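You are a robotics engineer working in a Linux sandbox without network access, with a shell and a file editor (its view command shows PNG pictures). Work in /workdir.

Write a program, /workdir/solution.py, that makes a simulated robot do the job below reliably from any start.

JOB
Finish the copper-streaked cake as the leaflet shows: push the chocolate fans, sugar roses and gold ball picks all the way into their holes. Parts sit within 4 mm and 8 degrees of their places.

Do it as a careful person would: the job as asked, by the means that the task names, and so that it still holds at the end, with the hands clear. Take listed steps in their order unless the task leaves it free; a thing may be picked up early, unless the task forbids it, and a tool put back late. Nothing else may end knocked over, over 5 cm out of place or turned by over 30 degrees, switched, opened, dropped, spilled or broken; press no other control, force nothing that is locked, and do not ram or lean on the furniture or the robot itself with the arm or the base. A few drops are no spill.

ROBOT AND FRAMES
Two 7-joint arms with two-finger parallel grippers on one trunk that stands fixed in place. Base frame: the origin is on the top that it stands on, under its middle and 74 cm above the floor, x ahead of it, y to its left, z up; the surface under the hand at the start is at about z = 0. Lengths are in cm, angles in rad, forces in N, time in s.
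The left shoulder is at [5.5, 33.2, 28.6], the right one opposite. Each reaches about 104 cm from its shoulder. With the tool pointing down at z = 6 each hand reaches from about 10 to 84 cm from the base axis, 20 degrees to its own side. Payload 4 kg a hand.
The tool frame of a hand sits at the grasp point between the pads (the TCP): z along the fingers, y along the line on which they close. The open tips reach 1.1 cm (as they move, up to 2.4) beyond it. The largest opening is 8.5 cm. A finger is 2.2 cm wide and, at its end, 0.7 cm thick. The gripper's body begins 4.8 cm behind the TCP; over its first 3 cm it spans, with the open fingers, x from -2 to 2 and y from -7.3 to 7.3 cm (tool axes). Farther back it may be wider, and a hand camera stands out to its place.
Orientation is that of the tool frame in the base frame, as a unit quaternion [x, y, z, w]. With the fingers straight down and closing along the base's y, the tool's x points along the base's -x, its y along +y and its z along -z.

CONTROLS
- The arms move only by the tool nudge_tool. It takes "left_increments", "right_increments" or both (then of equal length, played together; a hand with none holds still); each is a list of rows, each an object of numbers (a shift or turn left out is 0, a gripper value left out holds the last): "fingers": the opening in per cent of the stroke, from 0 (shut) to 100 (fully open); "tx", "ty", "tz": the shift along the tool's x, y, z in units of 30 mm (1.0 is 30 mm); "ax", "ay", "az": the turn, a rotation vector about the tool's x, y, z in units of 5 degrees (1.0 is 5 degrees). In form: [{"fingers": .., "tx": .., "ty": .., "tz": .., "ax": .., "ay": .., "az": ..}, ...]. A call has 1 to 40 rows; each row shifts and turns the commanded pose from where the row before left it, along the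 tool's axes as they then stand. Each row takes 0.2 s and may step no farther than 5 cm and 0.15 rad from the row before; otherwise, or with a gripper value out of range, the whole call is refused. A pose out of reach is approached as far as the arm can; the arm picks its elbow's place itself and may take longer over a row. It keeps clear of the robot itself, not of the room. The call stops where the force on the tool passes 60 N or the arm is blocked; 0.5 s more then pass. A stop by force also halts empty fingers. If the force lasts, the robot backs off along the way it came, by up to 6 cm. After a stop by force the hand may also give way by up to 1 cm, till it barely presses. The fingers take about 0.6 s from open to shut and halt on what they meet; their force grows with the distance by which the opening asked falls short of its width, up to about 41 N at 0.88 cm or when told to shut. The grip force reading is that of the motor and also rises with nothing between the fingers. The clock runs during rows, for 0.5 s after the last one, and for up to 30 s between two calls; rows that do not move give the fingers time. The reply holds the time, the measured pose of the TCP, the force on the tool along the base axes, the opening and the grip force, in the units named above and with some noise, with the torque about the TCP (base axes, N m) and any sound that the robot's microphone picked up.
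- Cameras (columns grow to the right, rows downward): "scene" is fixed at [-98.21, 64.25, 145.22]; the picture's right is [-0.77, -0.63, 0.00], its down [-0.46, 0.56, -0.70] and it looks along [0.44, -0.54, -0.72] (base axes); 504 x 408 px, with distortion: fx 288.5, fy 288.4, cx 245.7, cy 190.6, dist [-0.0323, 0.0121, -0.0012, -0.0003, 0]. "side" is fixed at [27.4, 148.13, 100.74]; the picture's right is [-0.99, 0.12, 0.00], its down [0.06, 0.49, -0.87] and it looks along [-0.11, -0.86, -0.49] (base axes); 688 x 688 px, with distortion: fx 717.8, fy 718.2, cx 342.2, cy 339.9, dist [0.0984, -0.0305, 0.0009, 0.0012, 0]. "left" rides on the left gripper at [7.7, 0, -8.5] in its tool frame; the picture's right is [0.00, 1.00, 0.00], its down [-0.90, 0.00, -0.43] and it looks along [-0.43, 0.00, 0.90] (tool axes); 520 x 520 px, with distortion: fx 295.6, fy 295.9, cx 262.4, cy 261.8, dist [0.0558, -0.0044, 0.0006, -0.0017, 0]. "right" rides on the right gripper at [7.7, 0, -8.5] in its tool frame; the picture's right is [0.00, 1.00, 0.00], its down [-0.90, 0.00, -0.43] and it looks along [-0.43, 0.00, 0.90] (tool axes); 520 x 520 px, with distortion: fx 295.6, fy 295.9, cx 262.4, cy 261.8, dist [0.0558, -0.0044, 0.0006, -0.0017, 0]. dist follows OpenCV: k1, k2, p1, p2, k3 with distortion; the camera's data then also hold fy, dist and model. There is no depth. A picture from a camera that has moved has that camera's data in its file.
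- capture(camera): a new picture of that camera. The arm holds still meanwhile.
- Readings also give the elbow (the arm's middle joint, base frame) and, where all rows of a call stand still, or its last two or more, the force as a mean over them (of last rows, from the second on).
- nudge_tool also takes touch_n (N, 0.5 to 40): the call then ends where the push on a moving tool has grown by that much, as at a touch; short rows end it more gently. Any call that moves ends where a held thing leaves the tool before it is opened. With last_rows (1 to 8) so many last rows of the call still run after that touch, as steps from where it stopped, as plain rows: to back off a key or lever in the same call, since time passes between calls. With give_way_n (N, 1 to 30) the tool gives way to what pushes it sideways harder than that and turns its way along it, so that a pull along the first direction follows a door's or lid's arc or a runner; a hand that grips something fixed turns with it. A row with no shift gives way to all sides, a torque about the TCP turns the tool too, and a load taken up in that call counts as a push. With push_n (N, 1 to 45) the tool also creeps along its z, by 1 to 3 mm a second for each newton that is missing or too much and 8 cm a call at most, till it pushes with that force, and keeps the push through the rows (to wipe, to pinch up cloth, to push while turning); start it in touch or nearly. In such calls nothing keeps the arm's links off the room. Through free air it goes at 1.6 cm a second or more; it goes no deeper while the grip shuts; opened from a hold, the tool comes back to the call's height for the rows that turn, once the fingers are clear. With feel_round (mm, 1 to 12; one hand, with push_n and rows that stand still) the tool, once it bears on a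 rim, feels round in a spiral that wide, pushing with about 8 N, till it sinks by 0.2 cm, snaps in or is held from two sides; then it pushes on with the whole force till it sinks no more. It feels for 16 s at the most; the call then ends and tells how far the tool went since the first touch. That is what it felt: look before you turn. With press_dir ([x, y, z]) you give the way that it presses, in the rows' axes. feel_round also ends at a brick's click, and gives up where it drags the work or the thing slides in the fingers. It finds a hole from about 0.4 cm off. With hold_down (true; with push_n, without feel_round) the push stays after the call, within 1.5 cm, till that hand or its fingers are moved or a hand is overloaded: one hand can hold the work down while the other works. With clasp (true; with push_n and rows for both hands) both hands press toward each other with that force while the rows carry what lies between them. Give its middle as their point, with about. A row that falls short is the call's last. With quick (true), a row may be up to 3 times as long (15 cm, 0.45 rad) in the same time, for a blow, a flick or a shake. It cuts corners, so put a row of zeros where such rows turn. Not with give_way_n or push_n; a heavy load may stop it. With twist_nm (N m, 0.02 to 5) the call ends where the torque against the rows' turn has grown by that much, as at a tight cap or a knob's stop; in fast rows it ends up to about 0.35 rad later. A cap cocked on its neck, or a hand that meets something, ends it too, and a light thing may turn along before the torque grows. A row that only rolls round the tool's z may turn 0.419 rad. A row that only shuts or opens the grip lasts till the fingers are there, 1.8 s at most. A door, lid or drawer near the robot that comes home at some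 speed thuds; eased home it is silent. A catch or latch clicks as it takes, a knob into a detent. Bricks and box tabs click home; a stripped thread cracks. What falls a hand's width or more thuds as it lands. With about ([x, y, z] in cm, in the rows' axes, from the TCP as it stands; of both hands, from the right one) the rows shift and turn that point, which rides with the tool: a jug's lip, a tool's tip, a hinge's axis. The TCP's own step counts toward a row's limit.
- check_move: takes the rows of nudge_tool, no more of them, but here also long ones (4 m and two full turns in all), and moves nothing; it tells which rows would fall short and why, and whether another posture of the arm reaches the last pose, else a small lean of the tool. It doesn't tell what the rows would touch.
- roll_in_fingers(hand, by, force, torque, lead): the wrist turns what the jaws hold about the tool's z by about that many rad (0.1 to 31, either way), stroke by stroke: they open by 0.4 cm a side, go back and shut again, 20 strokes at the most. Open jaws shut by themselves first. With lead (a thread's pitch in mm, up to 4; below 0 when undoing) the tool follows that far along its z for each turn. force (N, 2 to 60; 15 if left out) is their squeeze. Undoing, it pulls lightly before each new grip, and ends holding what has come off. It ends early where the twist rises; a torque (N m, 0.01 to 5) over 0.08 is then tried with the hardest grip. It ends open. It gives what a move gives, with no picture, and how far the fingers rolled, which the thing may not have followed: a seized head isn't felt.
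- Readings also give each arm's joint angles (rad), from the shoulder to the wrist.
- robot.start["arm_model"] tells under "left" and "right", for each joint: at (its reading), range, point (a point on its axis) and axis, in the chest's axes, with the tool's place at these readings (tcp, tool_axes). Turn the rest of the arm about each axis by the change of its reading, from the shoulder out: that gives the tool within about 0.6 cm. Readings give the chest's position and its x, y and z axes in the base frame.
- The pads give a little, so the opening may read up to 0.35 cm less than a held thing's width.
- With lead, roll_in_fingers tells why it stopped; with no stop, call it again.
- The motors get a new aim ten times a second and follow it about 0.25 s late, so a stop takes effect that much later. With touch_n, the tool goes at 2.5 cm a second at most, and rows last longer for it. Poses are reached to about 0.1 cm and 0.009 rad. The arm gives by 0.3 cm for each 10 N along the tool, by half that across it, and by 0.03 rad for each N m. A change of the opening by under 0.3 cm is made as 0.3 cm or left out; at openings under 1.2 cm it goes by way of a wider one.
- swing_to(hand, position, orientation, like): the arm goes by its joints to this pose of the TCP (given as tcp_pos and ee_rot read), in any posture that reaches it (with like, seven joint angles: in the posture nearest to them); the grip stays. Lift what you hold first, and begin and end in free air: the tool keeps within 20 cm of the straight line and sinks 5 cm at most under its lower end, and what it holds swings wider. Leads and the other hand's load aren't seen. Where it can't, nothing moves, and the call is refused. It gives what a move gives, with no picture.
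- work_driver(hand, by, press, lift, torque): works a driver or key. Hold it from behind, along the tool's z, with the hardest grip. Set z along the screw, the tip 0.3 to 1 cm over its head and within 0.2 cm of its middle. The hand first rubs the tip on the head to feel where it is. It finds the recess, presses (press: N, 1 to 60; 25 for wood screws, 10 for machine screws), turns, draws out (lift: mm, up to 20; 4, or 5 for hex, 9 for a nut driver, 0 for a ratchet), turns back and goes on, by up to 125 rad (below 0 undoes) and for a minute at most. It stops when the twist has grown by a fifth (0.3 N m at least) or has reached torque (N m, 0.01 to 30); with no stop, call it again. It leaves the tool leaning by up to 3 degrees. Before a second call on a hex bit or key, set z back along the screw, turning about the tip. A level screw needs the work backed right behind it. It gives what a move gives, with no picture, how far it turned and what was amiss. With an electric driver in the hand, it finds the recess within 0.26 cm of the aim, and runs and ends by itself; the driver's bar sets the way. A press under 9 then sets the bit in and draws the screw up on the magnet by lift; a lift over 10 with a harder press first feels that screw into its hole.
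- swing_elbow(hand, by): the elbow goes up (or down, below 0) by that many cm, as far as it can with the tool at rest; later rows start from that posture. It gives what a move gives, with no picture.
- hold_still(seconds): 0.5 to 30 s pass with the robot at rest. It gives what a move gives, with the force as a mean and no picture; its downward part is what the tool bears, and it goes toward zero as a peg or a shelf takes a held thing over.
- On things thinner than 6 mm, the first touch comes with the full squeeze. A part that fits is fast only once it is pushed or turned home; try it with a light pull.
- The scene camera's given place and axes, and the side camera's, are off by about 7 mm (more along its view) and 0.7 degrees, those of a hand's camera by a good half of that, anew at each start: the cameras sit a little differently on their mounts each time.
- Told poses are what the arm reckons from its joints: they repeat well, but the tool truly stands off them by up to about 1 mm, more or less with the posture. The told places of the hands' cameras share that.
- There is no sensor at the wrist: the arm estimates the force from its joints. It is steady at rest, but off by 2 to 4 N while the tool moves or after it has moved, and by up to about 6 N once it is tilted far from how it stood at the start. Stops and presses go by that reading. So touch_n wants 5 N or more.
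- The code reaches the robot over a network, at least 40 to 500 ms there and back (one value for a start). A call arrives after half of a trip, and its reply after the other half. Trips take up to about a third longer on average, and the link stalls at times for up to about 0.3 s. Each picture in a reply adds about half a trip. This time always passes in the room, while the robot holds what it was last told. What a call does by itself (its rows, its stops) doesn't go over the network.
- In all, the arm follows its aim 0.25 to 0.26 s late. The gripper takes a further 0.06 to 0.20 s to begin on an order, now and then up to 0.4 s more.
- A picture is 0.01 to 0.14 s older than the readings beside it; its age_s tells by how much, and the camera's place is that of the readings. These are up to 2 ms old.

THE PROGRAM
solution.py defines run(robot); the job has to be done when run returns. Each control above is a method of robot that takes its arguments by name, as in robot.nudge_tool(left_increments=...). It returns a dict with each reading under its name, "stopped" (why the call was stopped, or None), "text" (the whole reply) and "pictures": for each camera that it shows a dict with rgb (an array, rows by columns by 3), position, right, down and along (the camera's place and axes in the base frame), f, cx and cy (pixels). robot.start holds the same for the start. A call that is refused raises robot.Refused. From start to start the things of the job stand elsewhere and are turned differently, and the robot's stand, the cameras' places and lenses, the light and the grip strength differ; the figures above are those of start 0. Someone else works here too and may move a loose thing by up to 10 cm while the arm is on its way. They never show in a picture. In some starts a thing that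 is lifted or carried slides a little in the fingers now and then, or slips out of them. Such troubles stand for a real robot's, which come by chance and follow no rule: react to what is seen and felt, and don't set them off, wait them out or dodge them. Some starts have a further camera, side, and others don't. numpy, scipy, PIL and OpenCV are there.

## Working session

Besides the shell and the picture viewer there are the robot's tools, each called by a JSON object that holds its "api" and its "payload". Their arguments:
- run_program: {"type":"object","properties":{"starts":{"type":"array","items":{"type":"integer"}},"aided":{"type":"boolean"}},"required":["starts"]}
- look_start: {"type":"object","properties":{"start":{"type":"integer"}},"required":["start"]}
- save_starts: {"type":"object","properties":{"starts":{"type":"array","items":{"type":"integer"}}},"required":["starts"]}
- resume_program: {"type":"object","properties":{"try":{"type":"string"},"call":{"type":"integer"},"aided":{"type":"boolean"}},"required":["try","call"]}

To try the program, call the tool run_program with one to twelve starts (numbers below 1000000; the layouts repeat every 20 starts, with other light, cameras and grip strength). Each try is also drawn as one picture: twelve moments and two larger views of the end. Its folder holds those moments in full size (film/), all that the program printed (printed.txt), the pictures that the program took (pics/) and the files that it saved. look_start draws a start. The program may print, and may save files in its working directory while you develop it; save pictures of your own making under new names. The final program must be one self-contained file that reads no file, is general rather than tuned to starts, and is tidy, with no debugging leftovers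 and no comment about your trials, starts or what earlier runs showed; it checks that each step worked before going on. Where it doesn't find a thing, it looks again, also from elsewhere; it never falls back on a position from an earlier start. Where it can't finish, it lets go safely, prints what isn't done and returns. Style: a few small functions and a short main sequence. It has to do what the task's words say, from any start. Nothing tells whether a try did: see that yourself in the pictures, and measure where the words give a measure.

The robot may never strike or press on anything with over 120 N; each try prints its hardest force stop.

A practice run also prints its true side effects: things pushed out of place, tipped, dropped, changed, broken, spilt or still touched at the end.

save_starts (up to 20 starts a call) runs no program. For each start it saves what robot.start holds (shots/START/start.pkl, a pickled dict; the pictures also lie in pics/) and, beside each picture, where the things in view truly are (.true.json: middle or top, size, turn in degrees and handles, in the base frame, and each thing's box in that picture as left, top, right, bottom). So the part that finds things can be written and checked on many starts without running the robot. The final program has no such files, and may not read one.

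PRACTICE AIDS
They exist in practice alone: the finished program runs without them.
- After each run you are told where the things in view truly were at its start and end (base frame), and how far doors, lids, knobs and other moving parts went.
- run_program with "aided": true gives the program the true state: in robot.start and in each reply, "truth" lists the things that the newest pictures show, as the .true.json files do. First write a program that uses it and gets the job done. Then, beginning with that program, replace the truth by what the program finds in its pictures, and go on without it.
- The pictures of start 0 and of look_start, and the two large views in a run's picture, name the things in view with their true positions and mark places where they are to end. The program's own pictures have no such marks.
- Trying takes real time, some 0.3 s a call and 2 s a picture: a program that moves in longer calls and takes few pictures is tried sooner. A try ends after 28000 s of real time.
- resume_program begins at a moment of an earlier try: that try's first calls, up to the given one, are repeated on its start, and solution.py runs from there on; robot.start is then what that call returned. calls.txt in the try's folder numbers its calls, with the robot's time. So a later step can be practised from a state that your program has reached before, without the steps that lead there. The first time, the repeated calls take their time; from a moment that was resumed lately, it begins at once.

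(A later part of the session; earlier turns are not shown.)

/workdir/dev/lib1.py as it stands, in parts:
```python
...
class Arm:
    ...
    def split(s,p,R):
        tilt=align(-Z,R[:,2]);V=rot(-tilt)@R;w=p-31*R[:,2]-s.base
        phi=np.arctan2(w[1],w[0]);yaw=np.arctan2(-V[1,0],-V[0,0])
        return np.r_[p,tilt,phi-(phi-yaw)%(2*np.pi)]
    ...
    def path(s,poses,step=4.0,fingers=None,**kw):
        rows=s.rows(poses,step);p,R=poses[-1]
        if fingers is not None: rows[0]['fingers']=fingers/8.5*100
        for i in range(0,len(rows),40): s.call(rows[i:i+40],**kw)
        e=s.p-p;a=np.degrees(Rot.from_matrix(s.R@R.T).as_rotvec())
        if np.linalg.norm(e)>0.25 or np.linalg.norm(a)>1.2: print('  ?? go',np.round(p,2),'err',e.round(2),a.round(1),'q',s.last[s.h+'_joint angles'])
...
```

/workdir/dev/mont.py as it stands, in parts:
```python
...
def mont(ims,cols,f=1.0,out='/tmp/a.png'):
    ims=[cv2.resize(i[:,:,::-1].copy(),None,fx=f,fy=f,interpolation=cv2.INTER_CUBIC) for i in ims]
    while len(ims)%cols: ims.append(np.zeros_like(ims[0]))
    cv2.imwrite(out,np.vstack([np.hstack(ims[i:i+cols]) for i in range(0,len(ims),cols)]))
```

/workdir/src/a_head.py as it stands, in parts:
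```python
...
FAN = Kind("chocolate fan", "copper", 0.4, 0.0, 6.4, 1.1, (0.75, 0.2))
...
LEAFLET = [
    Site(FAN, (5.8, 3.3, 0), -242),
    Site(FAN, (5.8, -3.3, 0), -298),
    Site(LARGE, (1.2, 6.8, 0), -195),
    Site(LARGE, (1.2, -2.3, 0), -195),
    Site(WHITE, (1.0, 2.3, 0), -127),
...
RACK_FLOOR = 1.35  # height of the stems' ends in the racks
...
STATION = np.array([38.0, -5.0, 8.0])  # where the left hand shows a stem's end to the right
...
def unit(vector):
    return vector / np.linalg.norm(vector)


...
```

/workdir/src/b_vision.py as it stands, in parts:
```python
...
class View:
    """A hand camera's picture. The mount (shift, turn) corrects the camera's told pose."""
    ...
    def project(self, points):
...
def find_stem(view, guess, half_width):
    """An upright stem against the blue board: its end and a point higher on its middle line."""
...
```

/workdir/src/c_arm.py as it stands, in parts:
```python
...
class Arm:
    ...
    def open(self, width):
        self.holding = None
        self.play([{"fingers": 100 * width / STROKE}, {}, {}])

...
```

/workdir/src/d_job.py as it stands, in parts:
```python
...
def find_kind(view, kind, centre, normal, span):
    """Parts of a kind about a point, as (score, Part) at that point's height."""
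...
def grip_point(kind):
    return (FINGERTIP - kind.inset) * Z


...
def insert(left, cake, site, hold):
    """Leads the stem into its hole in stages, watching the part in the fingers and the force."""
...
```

```bash
cd /workdir && cat dev/debug.py dev/build.sh dev/mont.py; ls runs; ls runs/011_start0; cat runs/011_start0/printed.txt | head -150
```

```text
# ---- development logging (not part of the final program)
import pickle as _pk, sys as _sys, time as _time, traceback as _tb
np.set_printoptions(precision=2,suppress=True,linewidth=170)
_LOG=[];_S={'truth':None,'t':0}
_look=Arm.look
def _look2(self):
    r=self.robot.capture(camera=self.hand);v=self.view(r['pictures'][self.hand]);L=_S['left']
    _LOG.append(dict(fn=_sys._getframe(1).f_code.co_name,hand=self.hand,pic=v.picture,mount=np.array(self.mount),gains=self.gains,t=_S['t'],p=L.position,R=L.axes,site=_S.get('site'),truth=_S['truth'],cake=(_S['cake'].centre.copy(),_S['cake'].yaw) if 'cake' in _S else None));return v
Arm.look=_look2
_play=Arm.play
def _play2(self,rows,**k):
    if self.hand=='left':_S['left']=self
    try:_play(self,rows,**k)
    finally:
        _S['t']=self.reply['time'];_S['truth']=self.reply.get('truth')
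        e=[l for l in self.reply['text'].split('\n') if not l.startswith(('left','right','time','chest','head pan','truth'))]
        if e and not k: print('  !!',_S['t'],_sys._getframe(2).f_code.co_name,str(e)[:160])
Arm.play=_play2
def _near(p):
    T=[t for t in _S['truth'] or [] if 'size' in t and 'cake' not in t['name'] and 'turnt' not in t['name']]
    return min(T,key=lambda t:np.linalg.norm(np.array(t['centre'])-p)) if T else None
def _wrap(name,after=None,before=None):
    f=globals()[name]
    def g(*a,**k):
        if before: before(*a)
        r=f(*a,**k)
        if after: after(r,*a)
        return r
    globals()[name]=g
def _p(*a): print(*a,end=' ')
_wrap('calibrate',lambda r,l,c:print('cal',l.mount,c.centre,round(c.yaw,2),l.gains))
_wrap('set_up_station',lambda r,l,ri:print('station',ri.mount[:3]))
_wrap('take_stock',lambda r,*a:print('stock',[(p.kind.name[:2],*p.point[:2].round(1).tolist()) for p in r]))
_wrap('locate_cake',lambda r,l,c:print('cake',c.centre,round(c.yaw,1)),lambda l,c:_S.update(cake=c))
def _fill(l,r,c,site,st): _S['site']=LEAFLET.index(site);_p(f"#{_S['site']} t{_S['t']:.0f}")
_wrap('fill',lambda *a:print(),_fill)
def _insp(h,l,r,way):
    k=l.holding;_p('| tip',h.tip-grip_point(k)-k.length*way,'tilt',turn_between(way,h.way)[:2].round(1),'N',l.reply['left_grasp_force'])
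    _S['strip']=h.strip;_LOG[-1]['hold']=(h.tip,h.way,h.strip)
_wrap('inspect',_insp)
_wrap('approach',lambda r,l,c,s,h:_p('hole',r[0]-c.mouth(s),'yaw %.1f'%c.yaw))
_wrap('slide',lambda r,*a:_p('%.1f/%.1fN'%(r,_S['left'].force@_S['cake'].normal(LEAFLET[_S['site']]))))
def _mis(r,l,c,s):
    t=_near(c.mouth(s));_p('off %.2f'%r,*((t['centre'],t['tilt']) if t else ()))
_wrap('misplacement',_mis)
_wrap('push_home',lambda *a:_p('PUSH'))
_run=run
def run(robot):
    try:_run(robot)
    except Exception:_tb.print_exc(file=_sys.stdout)
    finally:
        for e in _LOG: e['pic']=dict(e['pic'],rgb=cv2.imencode('.png',e['pic']['rgb'])[1])
        _pk.dump(_LOG,open('log.pkl','wb'))
cd /workdir; cat src/a_head.py src/b_vision.py src/c_arm.py src/d_job.py > solution.py
[ "$1" = final ] || cat dev/debug.py >> solution.py
python -c "import ast;ast.parse(open('solution.py').read())"; wc -l solution.py
import pickle,cv2,numpy as np,sys
def mont(ims,cols,f=1.0,out='/tmp/a.png'):
    ims=[cv2.resize(i[:,:,::-1].copy(),None,fx=f,fy=f,interpolation=cv2.INTER_CUBIC) for i in ims]
    while len(ims)%cols: ims.append(np.zeros_like(ims[0]))
    cv2.imwrite(out,np.vstack([np.hstack(ims[i:i+cols]) for i in range(0,len(ims),cols)]))
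003_start0
004_start0
005_start0
006_start0
007_start0
008_start1
009_start2
009_start3
009_start4
009_start5
009_start6
009_start7
010_start8
011_start0
calls.txt
film
film.png
log.pkl
pics
printed.txt
solution.py
cake [29.57 29.91 16.5 ] -0.3
cal [ 0.02  0.21  0.8   0.02 -0.08 -0.19] [29.22 29.97 16.54] -0.1 [0.98 1.   1.03]
station [-0.2   0.13  0.03]
stock [('la', 24.0, 65.2), ('la', 24.1, 58.1), ('sm', 23.9, 50.9), ('sm', 18.5, 49.0), ('pi', 18.7, 2.5), ('sm', 18.4, 54.9), ('sm', 18.5, 66.5), ('sm', 18.5, 60.7), ('pi', 18.7, -4.5), ('ch', 24.0, -2.1), ('ch', 24.0, 7.0), ('wh', 19.0, 8.9)]
#0 t63 | tip [ 0.06 -0.03  0.08] tilt [ 0.4 -0.2] N 37.6 hole [ 0.02 -0.02  0.  ] yaw -0.1 0.0/0.1N 0.1/1.0N 0.2/0.9N 0.2/0.2N off 0.00 [35.1, 33.2, 17.8] 0 
#1 t115 | tip [ 0.1  -0.05  0.09] tilt [0.7 0.1] N 36.7 chocolate fan: the hole is not in sight
cake [29.22 29.97 16.54] -0.8
chocolate fan: the stem is not seen at the station
chocolate fan: the stem is not seen at the station
chocolate fan: the stem is not seen at the station
chocolate fan: the stem is not seen at the station
chocolate fan: the stem is not seen at the station
chocolate fan: the stem does not go in
chocolate fan: the chocolate fan is not where it was
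stock [('sm', 23.7, 50.9), ('ch', 38.2, -4.9), ('la', 24.0, 58.2), ('la', 24.0, 65.2)]
| tip [-0.15 -0.03  0.46] tilt [0.3 0. ] N 37.0 hole [0.02 0.02 0.  ] yaw -0.8 0.0/1.4N 0.1/0.2N 0.0/1.4N 0.0/1.6N off 0.09 [34.9, 26.6, 17.8] 1 
#2 t268 | tip [-0.02  0.1  -0.41] tilt [-1.6  0.1] N 5.7 hole [ 0.02 -0.01 -0.  ] yaw -0.9 3.7/1.2N large ball pick: the part has slid in the fingers
| tip [-0.03  0.08 -0.65] tilt [-1.7 -0.1] N 5.9 hole [-0.  0. -0.] yaw -1.0 0.0/0.6N 0.1/2.5N 0.1/2.0N 0.4/1.2N off 0.15 [30.6, 36.7, 16.8] 2 
#3 t333 | tip [-0.12  0.32 -0.03] tilt [-4.3 -0.9] N 7.8 hole [0.03 0.01 0.  ] yaw -1.6 4.0/1.2N large ball pick: the part has slid in the fingers
| tip [-0.13  0.2  -0.18] tilt [-2.5 -1. ] N 7.3 hole [0.   0.02 0.  ] yaw -1.6 0.0/1.6N 0.4/1.5N 0.1/2.0N 0.3/1.7N off 0.11 [30.4, 27.7, 16.8] 2 
#4 t396 stock [('sm', 23.9, 50.9), ('sm', 18.5, 49.0), ('sm', 18.5, 60.7), ('sm', 18.5, 66.5), ('pi', 18.8, 2.5), ('sm', 18.4, 54.8), ('pi', 18.7, -4.5), ('wh', 18.6, 9.3)]
| tip [-0.03  0.05  0.07] tilt [-1.6  1. ] N 12.0 hole [-0.01 -0.02  0.  ] yaw -1.4 0.2/0.7N 0.1/0.1N 0.0/1.4N 0.1/1.5N off 0.09 [30.4, 32.2, 16.4] 2 
#5 t453 | tip [-0.19  0.04  0.02] tilt [-0.7 -0.9] N 12.0 hole [-0.02  0.   -0.  ] yaw -4.1 1.0/0.3N 1.2/0.8N 1.2/0.7N pink rose: the stem meets resistance
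| tip [-0.47  0.22 -0.16] tilt [-2.9 -6.1] N 10.4 hole [-0.02  0.01  0.  ] yaw -2.0 0.1/2.0N 0.1/1.3N 0.1/0.6N 0.1/2.2N off 0.07 [25.6, 36.0, 16.4] 0 
#6 t527 | tip [-0.36 -0.18 -0.  ] tilt [ 1.8 -2.7] N 13.2 hole [-0.    0.03 -0.  ] yaw -2.5 0.1/2.0N 0.1/2.1N 0.0/1.0N 0.0/3.8N off 0.28 [29.6, 23.1, 16.4] 2 
#7 t572 | tip [-0.06  0.04 -0.11] tilt [-0.8 -1.3] N 6.8 hole [-0.02  0.01  0.  ] yaw -1.9 0.1/1.6N 0.1/0.2N 0.0/1.3N 0.4/3.1N off 0.03 [25.4, 30.9, 16.2] 0 
#8 t622 | tip [-0.06  0.34 -0.06] tilt [-5.   1.2] N 8.1 hole [-0.01  0.01 -0.  ] yaw -2.0 0.3/1.7N 0.2/2.0N 0.0/2.0N 1.0/2.6N off 0.06 [25.0, 24.7, 16.2] 2 
#9 t670 | tip [0.16 0.01 0.01] tilt [-0.1  3.1] N 8.2 hole [-0.02  0.01  0.  ] yaw -2.0 0.3/1.8N 0.5/1.1N 0.4/1.3N 1.1/5.0N off 0.08 [21.9, 32.9, 16.2] 0 
cake [29.22 29.97 16.54] -2.0
cake [29.22 29.97 16.54] -77.0
#10 t739 | tip [ 0.1   0.31 -0.01] tilt [-4.9  0.1] N 8.0 hole [ 0.04  0.23 -0.11] yaw -77.2 0.0/1.4N 0.4/3.5N 0.5/4.3N 0.7/6.1N off 0.28 [30.8, 39.8, 9.8] 92 PUSH off 0.26 [30.8, 39.8, 9.8] 92 
#11 t812 | tip [-0.14  0.06 -0.22] tilt [-1.4 -1. ] N 7.9 hole [-0.14  0.2  -0.1 ] yaw -77.6 0.1/1.9N 0.3/1.7N 0.8/2.9N 0.4/3.1N off 0.24 [23.3, 38.0, 12.2] 92 PUSH off 0.24 [23.3, 37.9, 12.2] 92 
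cake [29.22 29.97 16.54] -78.0
cake [29.22 29.97 16.54] 1.0
not done: []
```

```bash
cd /workdir && cat > dev/lg.py <<'E'
import pickle,cv2,numpy as np,sys
sys.path.insert(0,'/workdir/dev')
from mont import mont
for f in ('a_head','b_vision','c_arm','d_job'): exec(open(f'/workdir/src/{f}.py').read())
np.set_printoptions(precision=2,suppress=True,linewidth=170)
def load(run):
    L=pickle.load(open(f'/workdir/runs/{run}/log.pkl','rb'))
    for e in L:
        e['pic']['rgb']=cv2.imdecode(e['pic']['rgb'],1)
        e['view']=View(e['pic'],e['mount'],e['gains'])
    return L
E
python - <<'E'
exec(open('/workdir/dev/lg.py').read())
L=load('011_start0')
for i,e in enumerate(L):
    if e['site'] in (1,): print(i,e['fn'],e['hand'],e['t'],e['p'])
idx=[i for i,e in enumerate(L) if e['site']==1]
mont([L[i]['pic']['rgb'] for i in idx[:9]],3,0.9)
E
```

```text
23 pick left 121.1 [24.07  7.09 13.55]
24 inspect right 137.9 [37.95 -4.94 15.63]
25 inspect left 142.1 [38.03 -5.04 15.76]
26 inspect right 142.1 [38.03 -5.04 15.76]
27 approach left 148.5 [34.94 26.69 27.66]
28 locate_cake left 155.3 [23.59 30.02 30.8 ]
29 inspect right 160.8 [38.18 -4.94 15.77]
30 inspect left 164.9 [38.05 -5.03 15.62]
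31 inspect right 164.9 [38.05 -5.03 15.62]
32 inspect right 171.3 [37.99 -4.99 15.63]
33 inspect right 174.8 [38.02 -5.06 15.72]
34 inspect right 178.2 [37.99 -5.04 15.68]
35 inspect right 181.6 [38.06 -4.96 15.65]
36 pick left 196.8 [23.93  7.02 13.59]
37 scan left 202.5 [35.91 60.12 29.39]
38 scan left 206.0 [36.   29.89 29.58]
39 scan left 209.6 [35.88 -0.07 29.52]
40 pick left 219.4 [38.22 -4.99 13.58]
41 inspect right 239.0 [37.89 -5.04 15.68]
42 inspect left 243.2 [38.08 -4.97 15.67]
43 inspect right 243.2 [38.08 -4.97 15.67]
44 approach left 249.8 [34.96 26.43 28.21]
45 insert left 254.6 [34.93 26.41 25.07]
46 insert left 256.8 [34.95 26.53 24.06]
47 insert left 261.7 [34.92 26.44 21.98]
48 misplacement left 265.9 [34.91 26.45 25.98]
```

View /tmp/a.png

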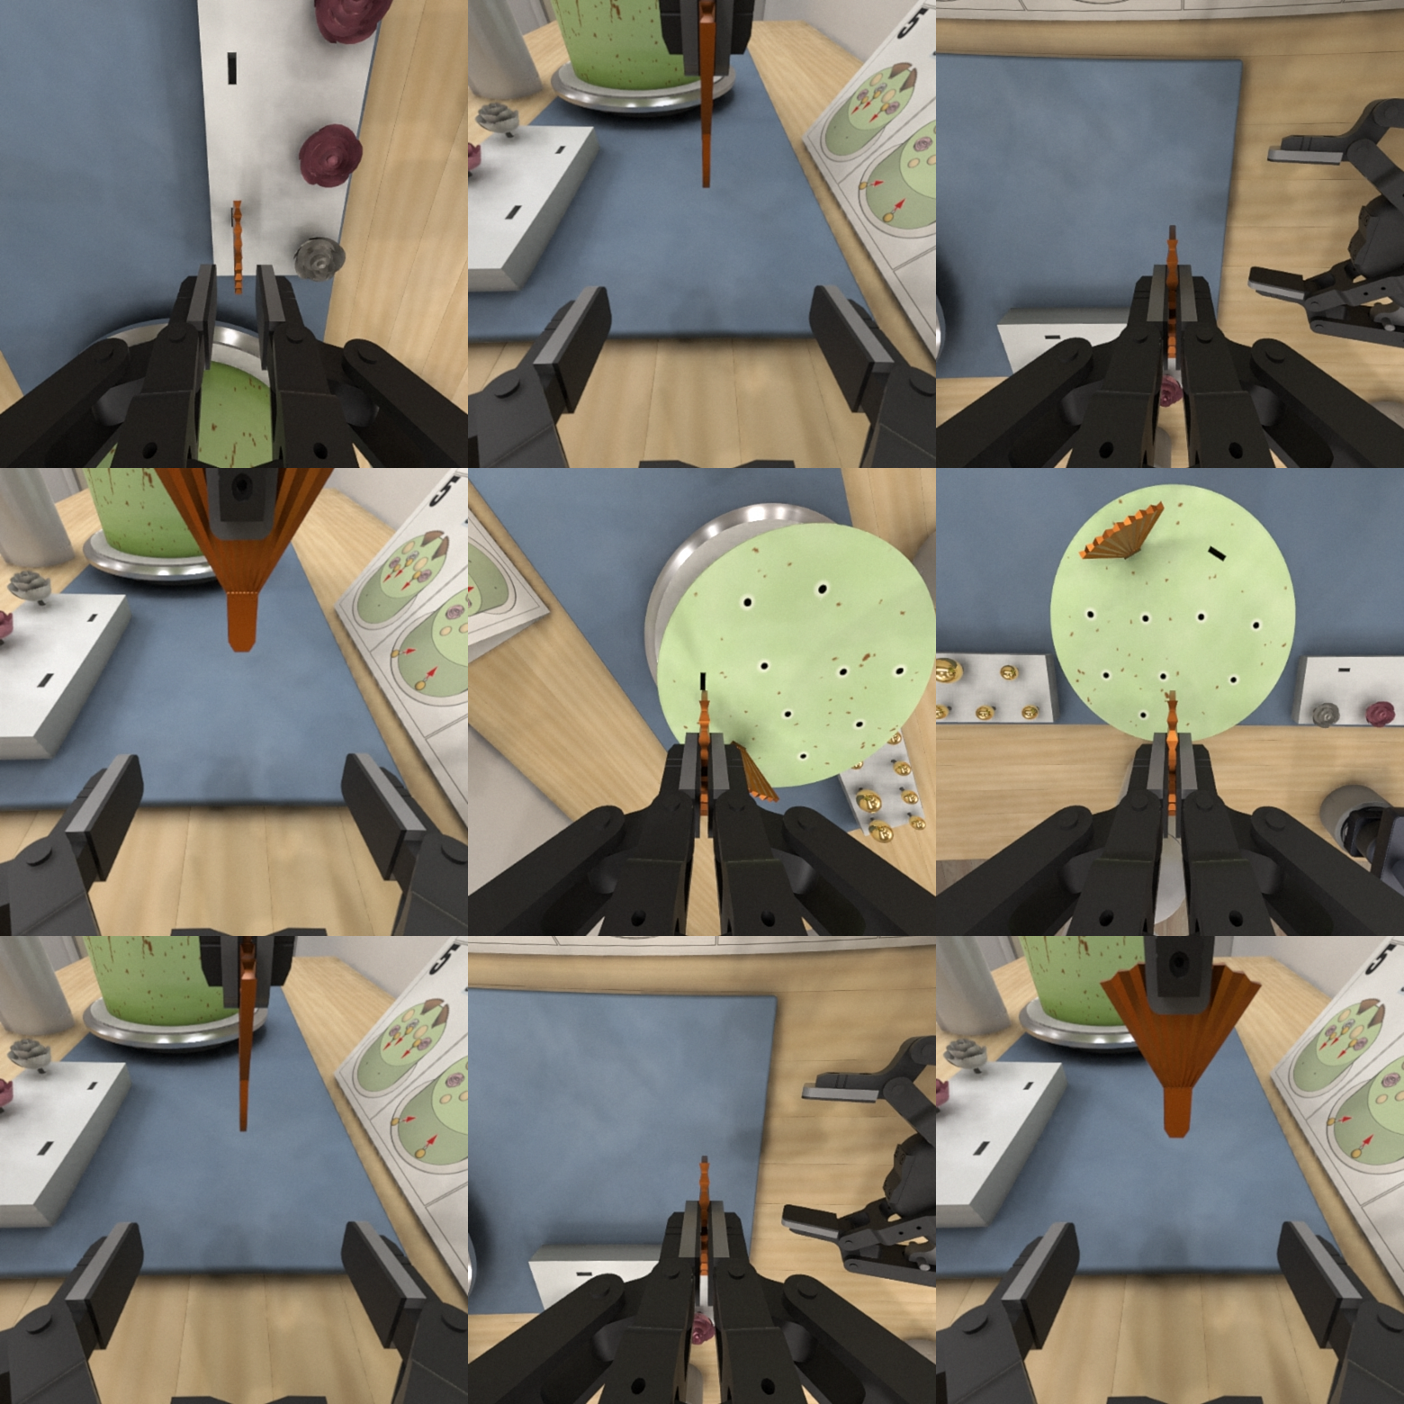

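```bash
cd /workdir && python - <<'E'
exec(open('/workdir/dev/lg.py').read())
L=load('011_start0')
mont([L[i]['pic']['rgb'][:260,130:390] for i in (24,26,29,31,32,33,34,35)],4,1.4)
for i in (24,26,29,31,32,33,34,35):
    e=L[i]
    print(i,e['p'],e['R'][:,2],e['view'].origin,[find_stem(e['view'],STATION,h) for h in (0.2,0.75)])
E
```

```text
24 [37.95 -4.94 15.63] [-0. -0. -1.] [ 37.81 -17.43  16.52] [[array([37.91, -5.  ,  7.74]), array([37.93, -5.  ,  9.24])], None]
26 [38.03 -5.04 15.76] [-0.    0.01 -1.  ] [ 37.81 -17.43  16.52] [None, [array([38.13, -5.  ,  7.99]), array([38.12, -5.  ,  9.49])]]
29 [38.18 -4.94 15.77] [ 0.   -0.01 -1.  ] [ 37.81 -17.43  16.52] [[array([38.22, -5.  ,  7.21]), array([38.22, -5.  ,  8.71])], None]
31 [38.05 -5.03 15.62] [-0.    0.01 -1.  ] [ 37.81 -17.43  16.52] [None, None]
32 [37.99 -4.99 15.63] [-0.01  0.   -1.  ] [ 37.82 -17.43  16.52] [None, None]
33 [38.02 -5.06 15.72] [-0. -0. -1.] [ 37.82 -17.43  16.52] [None, None]
34 [37.99 -5.04 15.68] [-0. -0. -1.] [ 37.81 -17.43  16.52] [None, None]
35 [38.06 -4.96 15.65] [-0. -0. -1.] [ 37.82 -17.43  16.52] [None, None]
```

View /tmp/a.png

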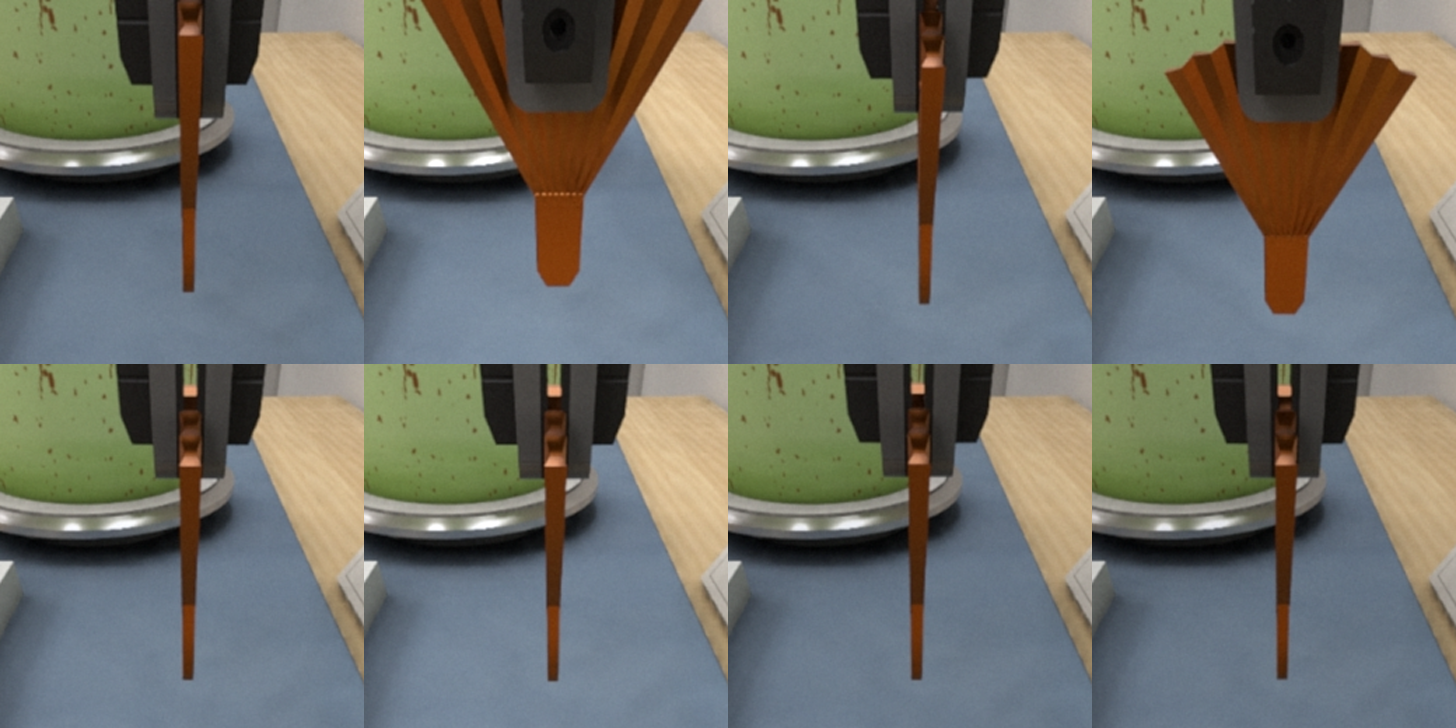

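```bash
cd /workdir && python - <<'E'
exec(open('/workdir/dev/lg.py').read())
L=load('011_start0')
print(L[60]['truth'])
for i,e in enumerate(L):
    if e['site'] in (4,5,6):
        T=[(t['name'][:12],t.get('centre'),t.get('turn'),t.get('tilt')) for t in e['truth'] or [] if ('rose' in t['name'] or 'cake' in t['name'] or 'turnt' in t['name'] or 'fan' in t['name'])]
        print(i,e['fn'],e['hand'],e['t'],e['p'],round(e['cake'][1],1),T if e['fn'] in('approach','insert','misplacement') else '')
E
```

```text
[{'name': 'copper-streaked cake', 'centre': [29.2, 30.0, 10.3], 'size': [24.4, 24.4, 12.3], 'yaw': -91.0, 'tilt': 0, 'foot_top_z': [4.2, 16.5]}, {'name': 'copper chocolate fan', 'centre': [34.9, 26.5, 17.8], 'size': [5.8, 0.4, 7.8], 'yaw': 61.0, 'tilt': 0, 'foot_top_z': [13.9, 21.7]}, {'name': 'copper chocolate fan', 'centre': [35.1, 33.1, 17.8], 'size': [5.8, 0.4, 7.8], 'yaw': -63.0, 'tilt': 0, 'foot_top_z': [13.9, 21.7]}, {'name': 'large gold ball pick', 'centre': [30.6, 36.7, 16.8], 'size': [3.2, 3.2, 5.8], 'yaw': -90.0, 'tilt': 2, 'foot_top_z': [13.8, 19.8]}, {'name': 'large gold ball pick', 'centre': [24.0, 58.1, 4.3], 'size': [3.2, 3.2, 5.8], 'yaw': -90.0, 'tilt': 2, 'foot_top_z': [1.3, 7.3]}, {'name': 'white sugar rose', 'centre': [18.4, 9.5, 3.9], 'size': [3.3, 3.3, 5.0], 'yaw': -90.0, 'tilt': 2, 'foot_top_z': [1.4, 6.5]}, {'name': 'pink sugar rose', 'centre': [18.6, 2.6, 3.9], 'size': [3.3, 3.3, 5.0], 'yaw': -90.0, 'tilt': 2, 'foot_top_z': [1.3, 6.5]}, {'name': 'pink sugar rose', 'centre': [18.6, -4.4, 3.9], 'size': [3.3, 3.3, 5.0], 'yaw': -90.0, 'tilt': 2, 'foot_top_z': [1.3, 6.5]}, {'name': 'small gold ball pick', 'centre': [23.9, 51.0, 3.7], 'size': [2.0, 2.0, 4.6], 'yaw': -90.0, 'tilt': 2, 'foot_top_z': [1.4, 6.1]}, {'name': 'small gold ball pick', 'centre':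 [18.5, 49.1, 3.7], 'size': [2.0, 2.0, 4.6], 'yaw': -90.0, 'tilt': 2, 'foot_top_z': [1.4, 6.1]}, {'name': 'small gold ball pick', 'centre': [18.5, 54.9, 3.7], 'size': [2.0, 2.0, 4.6], 'yaw': -90.0, 'tilt': 3, 'foot_top_z': [1.3, 6.1]}, {'name': 'small gold ball pick', 'centre': [18.5, 60.7, 3.7], 'size': [2.0, 2.0, 4.6], 'yaw': -90.0, 'tilt': 2, 'foot_top_z': [1.4, 6.1]}, {'name': 'small gold ball pick', 'centre': [18.5, 66.5, 3.7], 'size': [2.0, 2.0, 4.6], 'yaw': -90.0, 'tilt': 2, 'foot_top_z': [1.4, 6.1]}, {'name': 'low turntable platter', 'centre': [29.2, 30.0, 3.7], 'handles': [[16.0, 30.3, 3.7]], 'moves': 'turns', 'axis': [0.0, 0.0, 1.0], 'pivot': [29.2, 30.0, 3.7], 'now': -1.4, 'shut_open': [0.0, 360.0]}, {'name': 'low turntable', 'centre': [29.2, 30.0, 2.1], 'size': [19.0, 19.0, 2.1], 'yaw': -90.0, 'tilt': 0, 'foot_top_z': [1.0, 3.1]}, {'name': 'cake topper board', 'centre': [31.7, 30.0, 1.7], 'size': [80.0, 33.0, 3.4], 'yaw': -90.0, 'tilt': 0, 'foot_top_z': [0.0, 3.4]}]
75 scan left 399.5 [20.04 60.03 29.49] -1.6 
76 scan left 403.1 [20.   29.95 29.4 ] -1.6 
77 scan left 407.1 [20.11  0.08 29.62] -1.6 
78 pick left 413.8 [18.51  9.36 11.69] -1.6 
79 inspect right 426.1 [38.03 -4.87 13.73] -1.6 
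80 inspect left 430.3 [37.97 -5.04 13.73] -1.6 
81 inspect right 430.3 [37.97 -5.04 13.73] -1.6 
82 approach left 435.8 [30.63 32.39 24.78] -1.6 [('copper-strea', [29.2, 30.0, 10.4], None, 0), ('copper choco', [34.9, 26.5, 17.8], None, 0), ('copper choco', [35.1, 33.2, 17.8], None, 0), ('white sugar ', [30.5, 32.3, 21.5], None, 1), ('pink sugar r', [18.6, 2.6, 3.9], None, 2), ('pink sugar r', [18.6, -4.4, 3.9], None, 2), ('low turntabl', [29.2, 30.0, 3.7], None, None), ('cake topper ', [60.0, -5.4, 13.3], None, 0), ('low turntabl', [29.2, 30.0, 2.1], None, 0)]
83 insert left 439.7 [30.42 32.26 22.53] -1.4 [('copper-strea', [29.2, 30.0, 10.4], None, 0), ('copper choco', [34.9, 26.5, 17.8], None, 0), ('copper choco', [35.1, 33.2, 17.8], None, 0), ('white sugar ', [30.3, 32.2, 19.3], None, 1), ('pink sugar r', [18.6, 2.6, 3.9], None, 2), ('pink sugar r', [18.6, -4.4, 3.9], None, 2), ('low turntabl', [29.2, 30.0, 3.7], None, None), ('low turntabl', [29.2, 30.0, 2.1], None, 0), ('cake topper ', [31.7, 30.0, 1.7], None, 0)]
84 insert left 441.8 [30.41 32.27 21.73] -1.4 [('copper-strea', [29.2, 30.0, 10.4], None, 0), ('copper choco', [34.9, 26.5, 17.8], None, 0), ('copper choco', [35.1, 33.2, 17.8], None, 0), ('white sugar ', [30.3, 32.2, 18.5], None, 1), ('pink sugar r', [18.6, 2.6, 3.9], None, 2), ('pink sugar r', [18.6, -4.4, 3.9], None, 2), ('low turntabl', [29.2, 30.0, 3.7], None, None), ('low turntabl', [29.2, 30.0, 2.1], None, 0), ('cake topper ', [31.7, 30.0, 1.7], None, 0)]
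85 insert left 446.9 [30.47 32.2  19.69] -1.4 [('copper-strea', [29.2, 30.0, 10.4], None, 0), ('copper choco', [34.8, 26.3, 17.8], None, 0), ('copper choco', [35.3, 32.9, 17.8], None, 0), ('white sugar ', [30.3, 32.2, 16.4], None, 2), ('pink sugar r', [18.6, 2.6, 3.9], None, 2), ('pink sugar r', [18.6, -4.4, 3.9], None, 2), ('low turntabl', [29.2, 30.0, 3.7], None, None), ('low turntabl', [29.2, 30.0, 2.1], None, 0), ('cake topper ', [31.7, 30.0, 1.7], None, 0)]
86 misplacement left 451.2 [30.44 32.22 23.71] -1.4 [('copper-strea', [29.2, 30.0, 10.4], None, 0), ('copper choco', [34.8, 26.3, 17.8], None, 0), ('copper choco', [35.3, 32.9, 17.8], None, 0), ('white sugar ', [30.4, 32.2, 16.4], None, 2), ('pink sugar r', [18.6, 2.6, 3.9], None, 2), ('pink sugar r', [18.6, -4.4, 3.9], None, 2), ('low turntabl', [29.2, 30.0, 3.7], None, None), ('low turntabl', [29.2, 30.0, 2.1], None, 0), ('cake topper ', [60.0, -5.4, 13.3], None, 0)]
87 pick left 459.1 [18.75 -4.42 11.53] -1.4 
88 inspect right 473.1 [38.06 -4.89 13.64] -1.4 
89 inspect left 477.3 [37.98 -5.02 13.61] -1.4 
90 inspect right 477.3 [37.98 -5.02 13.61] -1.4 
91 approach left 483.1 [25.59 35.8  24.66] -1.4 [('copper-strea', [29.2, 30.0, 10.4], None, 0), ('copper choco', [34.8, 26.3, 17.8], None, 0), ('copper choco', [35.3, 32.9, 17.8], None, 0), ('white sugar ', [30.4, 32.2, 16.4], None, 2), ('pink sugar r', [18.6, 2.6, 3.9], None, 2), ('pink sugar r', [25.6, 35.8, 21.6], None, 2), ('low turntabl', [29.2, 30.0, 3.7], None, None), ('cake topper ', [60.0, -5.4, 13.3], None, 0), ('low turntabl', [29.2, 30.0, 2.1], None, 0)]
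92 insert left 487.3 [25.96 35.98 22.55] -4.1 [('copper-strea', [29.2, 30.0, 10.4], None, 0), ('copper choco', [34.8, 26.3, 17.8], None, 0), ('copper choco', [35.3, 32.9, 17.8], None, 0), ('white sugar ', [30.4, 32.2, 16.4], None, 2), ('pink sugar r', [18.6, 2.6, 3.9], None, 2), ('pink sugar r', [26.0, 35.9, 19.4], None, 3), ('low turntabl', [29.2, 30.0, 3.7], None, None), ('low turntabl', [29.2, 30.0, 2.1], None, 0), ('cake topper ', [60.0, -5.4, 13.3], None, 0)]
93 insert left 489.5 [25.91 36.08 21.65] -4.1 [('copper-strea', [29.2, 30.0, 10.3], None, 0), ('copper choco', [34.8, 26.3, 17.8], None, 0), ('copper choco', [35.3, 32.9, 17.8], None, 0), ('white sugar ', [30.4, 32.2, 16.4], None, 2), ('pink sugar r', [18.6, 2.6, 3.9], None, 2), ('pink sugar r', [25.9, 36.1, 18.6], None, 2), ('low turntabl', [29.2, 30.0, 3.7], None, None), ('low turntabl', [29.2, 30.0, 2.1], None, 0), ('cake topper ', [31.7, 30.0, 1.7], None, 0)]
94 inspect right 499.8 [37.91 -4.96 13.57] -4.1 
95 inspect left 503.9 [37.98 -5.08 13.72] -4.1 
96 inspect right 503.9 [37.98 -5.08 13.72] -4.1 
97 approach left 509.6 [25.85 36.05 24.51] -4.1 [('copper-strea', [29.2, 30.0, 10.4], None, 0), ('copper choco', [34.9, 26.5, 17.8], None, 0), ('copper choco', [35.1, 33.1, 17.8], None, 0), ('white sugar ', [30.2, 32.2, 16.4], None, 2), ('pink sugar r', [18.6, 2.6, 3.9], None, 2), ('pink sugar r', [26.0, 36.1, 21.4], None, 0), ('low turntabl', [29.2, 30.0, 3.7], None, None), ('cake topper ', [60.0, -5.4, 13.3], None, 0), ('low turntabl', [29.2, 30.0, 2.1], None, 0)]
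98 insert left 513.8 [25.44 35.85 22.36] -2.0 [('copper-strea', [29.2, 30.0, 10.4], None, 0), ('copper choco', [34.9, 26.5, 17.8], None, 0), ('copper choco', [35.1, 33.1, 17.8], None, 0), ('white sugar ', [30.2, 32.2, 16.4], None, 2), ('pink sugar r', [18.6, 2.6, 3.9], None, 2), ('pink sugar r', [25.6, 35.9, 19.3], None, 1), ('low turntabl', [29.2, 30.0, 3.7], None, None), ('low turntabl', [29.2, 30.0, 2.1], None, 0), ('cake topper ', [60.0, -5.4, 13.3], None, 0)]
99 insert left 516.0 [25.53 35.92 21.52] -2.0 [('copper-strea', [29.2, 30.0, 10.4], None, 0), ('copper choco', [34.8, 26.5, 17.8], None, 0), ('copper choco', [35.1, 33.1, 17.8], None, 0), ('white sugar ', [30.3, 32.2, 16.4], None, 2), ('pink sugar r', [18.6, 2.6, 3.9], None, 2), ('pink sugar r', [25.7, 36.0, 18.4], None, 0), ('low turntabl', [29.2, 30.0, 3.7], None, None), ('low turntabl', [29.2, 30.0, 2.1], None, 0), ('cake topper ', [31.7, 30.0, 1.7], None, 0)]
100 insert left 521.1 [25.48 35.89 19.41] -2.0 [('copper-strea', [29.2, 30.0, 10.3], None, 0), ('copper choco', [34.8, 26.5, 17.7], None, 0), ('copper choco', [35.1, 33.1, 17.7], None, 0), ('white sugar ', [30.3, 32.2, 16.3], None, 2), ('pink sugar r', [18.6, 2.6, 3.9], None, 2), ('pink sugar r', [25.6, 36.0, 16.3], None, 0), ('low turntabl', [29.2, 30.0, 3.7], None, None), ('low turntabl', [29.2, 30.0, 2.1], None, 0), ('cake topper ', [31.7, 30.0, 1.7], None, 0)]
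101 misplacement left 525.4 [25.46 35.89 23.44] -2.0 [('copper-strea', [29.2, 30.0, 10.4], None, 0), ('copper choco', [34.8, 26.5, 17.8], None, 0), ('copper choco', [35.1, 33.1, 17.8], None, 0), ('white sugar ', [30.3, 32.2, 16.4], None, 2), ('pink sugar r', [18.6, 2.6, 3.9], None, 2), ('pink sugar r', [25.6, 36.0, 16.4], None, 0), ('low turntabl', [29.2, 30.0, 3.7], None, None), ('cake topper ', [60.0, -5.4, 13.3], None, 0), ('low turntabl', [29.2, 30.0, 2.1], None, 0)]
102 pick left 533.4 [18.61  2.61 11.54] -2.0 
103 inspect right 545.7 [38.05 -4.96 13.69] -2.0 
104 inspect left 549.9 [38.04 -4.96 13.7 ] -2.0 
105 inspect right 549.9 [38.04 -4.96 13.7 ] -2.0 
106 approach left 554.9 [29.66 23.19 24.66] -2.0 [('copper-strea', [29.2, 30.0, 10.4], None, 0), ('copper choco', [34.8, 26.5, 17.8], None, 0), ('copper choco', [35.1, 33.1, 17.8], None, 0), ('white sugar ', [30.3, 32.2, 16.4], None, 2), ('pink sugar r', [29.7, 23.1, 21.5], None, 1), ('pink sugar r', [25.6, 36.0, 16.4], None, 0), ('low turntabl', [29.2, 30.0, 3.7], None, None), ('cake topper ', [60.0, -5.4, 13.3], None, 0), ('low turntabl', [29.2, 30.0, 2.1], None, 0)]
107 insert left 559.0 [29.55 23.16 22.61] -2.5 [('copper-strea', [29.2, 30.0, 10.4], None, 0), ('copper choco', [34.8, 26.5, 17.8], None, 0), ('copper choco', [35.1, 33.1, 17.8], None, 0), ('white sugar ', [30.3, 32.2, 16.4], None, 2), ('pink sugar r', [29.6, 23.1, 19.4], None, 1), ('pink sugar r', [25.6, 36.0, 16.4], None, 0), ('low turntabl', [29.2, 30.0, 3.7], None, None), ('low turntabl', [29.2, 30.0, 2.1], None, 0), ('cake topper ', [60.0, -5.4, 13.3], None, 0)]
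108 insert left 561.1 [29.55 23.12 21.68] -2.5 [('copper-strea', [29.2, 30.0, 10.3], None, 0), ('copper choco', [34.8, 26.5, 17.8], None, 0), ('copper choco', [35.1, 33.1, 17.8], None, 0), ('white sugar ', [30.2, 32.2, 16.4], None, 2), ('pink sugar r', [29.6, 23.0, 18.5], None, 1), ('pink sugar r', [25.6, 35.9, 16.4], None, 0), ('low turntabl', [29.2, 30.0, 3.7], None, None), ('low turntabl', [29.2, 30.0, 2.1], None, 0), ('cake topper ', [31.7, 30.0, 1.7], None, 0)]
109 insert left 566.1 [29.55 23.16 19.59] -2.5 [('copper-strea', [29.2, 30.0, 10.3], None, 0), ('copper choco', [34.9, 26.5, 17.8], None, 0), ('copper choco', [35.1, 33.1, 17.8], None, 0), ('white sugar ', [30.2, 32.3, 16.4], None, 2), ('pink sugar r', [29.6, 23.1, 16.4], None, 1), ('pink sugar r', [25.6, 35.9, 16.4], None, 0), ('low turntabl', [29.2, 30.0, 3.7], None, None), ('low turntabl', [29.2, 30.0, 2.1], None, 0), ('cake topper ', [31.7, 30.0, 1.7], None, 0)]
110 misplacement left 570.5 [29.54 23.2  23.52] -2.5 [('copper-strea', [29.2, 30.0, 10.4], None, 0), ('copper choco', [34.8, 26.5, 17.8], None, 0), ('copper choco', [35.1, 33.1, 17.8], None, 0), ('white sugar ', [30.2, 32.3, 16.4], None, 2), ('pink sugar r', [29.6, 23.1, 16.4], None, 2), ('pink sugar r', [25.6, 35.9, 16.4], None, 2), ('low turntabl', [29.2, 30.0, 3.7], None, None), ('cake topper ', [60.0, -5.4, 13.3], None, 0), ('low turntabl', [29.2, 30.0, 2.1], None, 0)]
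```

```bash
cd /workdir && sed -n 1,5p runs/011_start0/calls.txt | cut -c1-400; python - <<'E'
exec(open('/workdir/dev/lg.py').read())
L=load('011_start0')
ims=[]
for i,e in enumerate(L):
    if e['fn']=='pick' and e['site'] is not None:
        kind=LEAFLET[e['site']].kind
        if kind is FAN: continue
        v=e['view']
        guess=e['p']+e['R']@grip_point(kind)-4.5*Z
        guess[2]=0.04+RACK_FLOOR+kind.length
        f=find_kind(v,kind,guess,unit(v.origin-guess),2.0)
        T=[t for t in e['truth'] if 'size' in t and kind.name.split()[0] in t['name']]
        t=min(T,key=lambda t:np.linalg.norm(np.array(t['centre'])-guess))
        print(i,e['site'],kind.name,f[0][1].point,round(f[0][0],2),t['centre'],t['tilt'],'err tool',(f[0][1].point-t['centre'])*[1,1,0]@e['R'])
        u=v.project(f[0][1].point).astype(int);im=e['pic']['rgb'].copy();cv2.circle(im,tuple(map(int,u)),1,(0,255,0),-1)
        ims.append(im[u[1]-60:u[1]+80,u[0]-70:u[0]+70])
mont(ims,5,2)
E
```

```text
1 3.6 s nudge_tool
2 10.5 s nudge_tool
3 10.9 s capture
4 14.1 s nudge_tool
5 14.5 s capture
49 2 large ball pick [23.98 65.14  5.69] 0.77 [24.0, 65.1, 4.3] 2 err tool [-0.03 -0.03  0.  ]
62 3 large ball pick [24.08 58.09  5.69] 0.76 [24.0, 58.1, 4.3] 2 err tool [ 0.08 -0.01 -0.  ]
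78 4 white rose [18.51  9.5   5.39] 0.69 [18.4, 9.5, 3.9] 2 err tool [ 0.07  0.08 -0.  ]
87 5 pink rose [18.69 -4.52  5.39] 0.75 [18.6, -4.4, 3.9] 2 err tool [ 0.11  0.1  -0.  ]
102 6 pink rose [18.74  2.61  5.39] 0.74 [18.6, 2.6, 3.9] 2 err tool [ 0.09  0.1  -0.  ]
111 7 small ball pick [18.51 66.47  5.09] 0.8 [18.5, 66.5, 3.7] 2 err tool [-0.02  0.03  0.  ]
120 8 small ball pick [18.53 60.7   5.09] 0.7 [18.5, 60.7, 3.7] 2 err tool [ 0.03 -0.    0.  ]
129 9 small ball pick [23.74 50.91  5.09] 0.76 [23.9, 51.0, 3.7] 2 err tool [-0.17  0.06  0.  ]
140 10 small ball pick [18.38 54.84  5.09] 0.68 [18.5, 54.9, 3.7] 3 err tool [-0.11 -0.07  0.03]
151 11 small ball pick [18.51 49.1   5.09] 0.62 [18.5, 49.1, 3.7] 2 err tool [ 0.    0.01 -0.  ]
```

View /tmp/a.png

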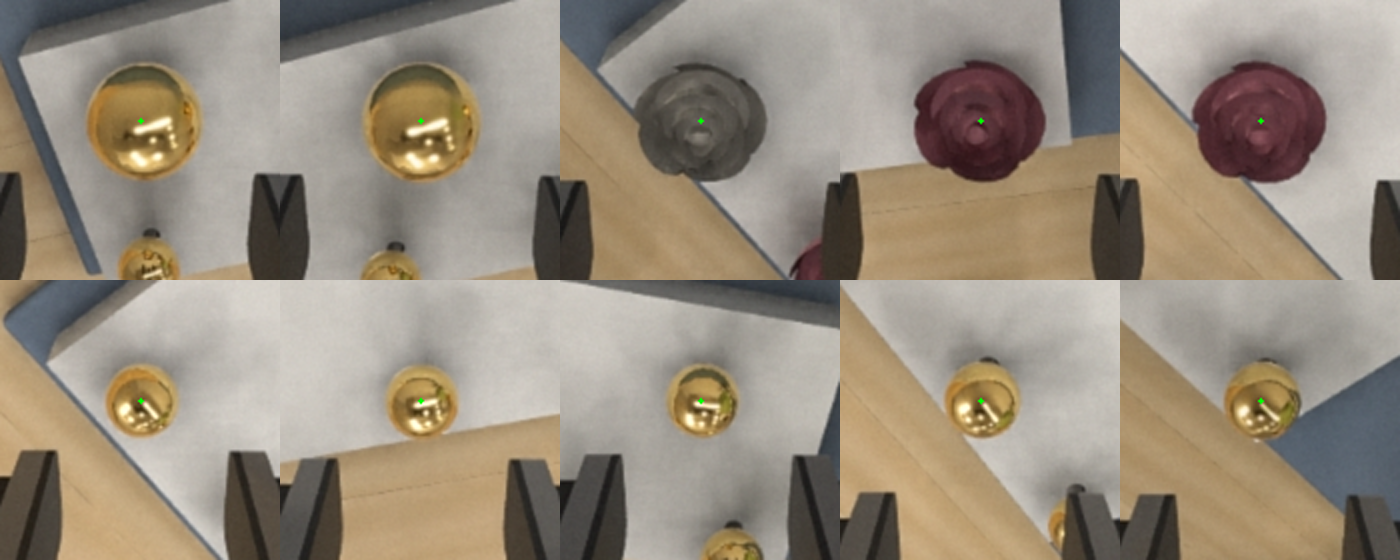

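```bash
cd /workdir && python - <<'E'
exec(open('/workdir/dev/lg.py').read())
for s in range(20):
    d=pickle.load(open(f'shots/{s}/start.pkl','rb'))
    print(s,d['left_tcp_pos'],d['left_ee_rot'],d['right_tcp_pos'],d['right_ee_rot'],d['chest position'],list(d['pictures']))
d=pickle.load(open(f'shots/0/start.pkl','rb'))
L=load('011_start0')
mont([d['pictures']['right']['rgb'],L[39]['pic']['rgb']],2,1.4)
E
```

```text
0 [6.24, 67.63, 44.38] [0.0, 1.0, 0.0, 0.0] [37.42, 3.53, 31.37] [0.001, 1.0, 0.0, 0.0] [-0.0, -0.0, 28.58] ['scene', 'right', 'left', 'side']
1 [6.3, 67.79, 44.38] [0.0, 1.0, 0.0, 0.0] [37.48, 3.12, 31.44] [0.001, 1.0, 0.001, 0.0] [0.01, -0.01, 28.58] ['scene', 'right', 'left', 'side']
2 [6.2, 67.56, 38.28] [0.0, 1.0, 0.0, 0.0] [37.53, 2.52, 31.36] [0.001, 1.0, 0.0, 0.0] [-0.0, -0.0, 28.59] ['scene', 'right', 'left', 'side']
3 [6.25, 67.67, 42.84] [0.001, 1.0, 0.0, 0.0] [37.33, 4.68, 31.37] [0.0, 1.0, 0.0, 0.0] [0.01, 0.0, 28.57] ['scene', 'right', 'left', 'side']
4 [6.22, 67.58, 43.1] [-0.001, 1.0, 0.001, 0.001] [37.03, 6.58, 31.37] [0.0, 1.0, 0.0, 0.0] [-0.01, -0.02, 28.59] ['scene', 'right', 'left', 'side']
5 [6.27, 67.75, 39.89] [0.0, 1.0, 0.001, 0.0] [37.59, 1.05, 31.34] [0.001, 1.0, 0.001, -0.002] [-0.01, 0.0, 28.58] ['scene', 'right', 'left', 'side']
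6 [6.3, 67.72, 44.35] [0.001, 1.0, 0.0, 0.0] [37.58, 0.88, 31.38] [0.0, 1.0, 0.001, 0.0] [0.01, 0.0, 28.57] ['scene', 'right', 'left', 'side']
7 [6.28, 67.7, 44.38] [0.001, 1.0, 0.001, 0.0] [37.55, 3.35, 31.46] [0.001, 1.0, 0.001, 0.0] [-0.02, 0.01, 28.61] ['scene', 'right', 'left', 'side']
8 [6.25, 67.66, 42.92] [0.0, 1.0, 0.0, 0.0] [37.33, 4.74, 31.41] [-0.001, 1.0, 0.001, 0.001] [0.01, -0.02, 28.56] ['scene', 'right', 'left', 'side']
9 [6.21, 67.7, 44.36] [0.0, 1.0, 0.001, 0.0] [36.92, 7.19, 31.41] [0.0, 1.0, 0.0, 0.0] [0.01, -0.01, 28.58] ['scene', 'right', 'left', 'side']
10 [6.19, 67.64, 44.37] [0.0, 1.0, 0.0, 0.0] [37.56, 0.89, 31.41] [0.0, 1.0, 0.001, -0.001] [0.01, -0.0, 28.59] ['scene', 'right', 'left', 'side']
11 [6.32, 67.82, 44.4] [0.0, 1.0, 0.0, 0.0] [37.26, 5.07, 31.39] [0.001, 1.0, 0.0, 0.0] [-0.01, 0.01, 28.57] ['scene', 'right', 'left', 'side']
12 [6.16, 67.72, 31.35] [0.0, 1.0, 0.0, -0.002] [37.37, 3.5, 31.37] [0.0, 1.0, 0.0, 0.0] [-0.01, 0.01, 28.58] ['scene', 'right', 'left', 'side']
13 [6.2, 67.47, 39.7] [0.0, 1.0, 0.0, 0.0] [37.62, 0.25, 31.42] [0.001, 1.0, 0.0, 0.0] [-0.01, -0.0, 28.57] ['scene', 'right', 'left', 'side']
14 [6.25, 67.62, 44.33] [0.0, 1.0, -0.001, 0.0] [37.51, 2.93, 31.39] [0.0, 1.0, 0.0, 0.0] [0.0, 0.01, 28.59] ['scene', 'right', 'left', 'side']
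15 [6.28, 67.66, 44.38] [0.001, 1.0, 0.0, 0.0] [37.34, 5.21, 31.41] [0.001, 1.0, 0.0, 0.001] [-0.01, 0.0, 28.58] ['scene', 'right', 'left', 'side']
16 [6.23, 67.48, 38.91] [0.0, 1.0, 0.0, 0.0] [37.39, 4.0, 31.44] [0.001, 1.0, 0.0, -0.001] [-0.01, -0.01, 28.59] ['scene', 'right', 'left', 'side']
17 [6.28, 67.67, 44.38] [0.001, 1.0, 0.0, 0.0] [37.61, 1.36, 31.36] [0.001, 1.0, 0.001, 0.0] [-0.0, -0.0, 28.58] ['scene', 'right', 'left', 'side']
18 [6.2, 67.5, 38.17] [0.0, 1.0, 0.0, 0.0] [37.51, 3.04, 31.39] [0.001, 1.0, 0.0, 0.0] [-0.0, 0.01, 28.56] ['scene', 'right', 'left', 'side']
19 [6.22, 67.59, 31.37] [0.0, 1.0, 0.0, 0.0] [37.2, 5.36, 31.35] [0.0, 1.0, -0.001, -0.001] [-0.02, 0.01, 28.58] ['scene', 'right', 'left', 'side']
```

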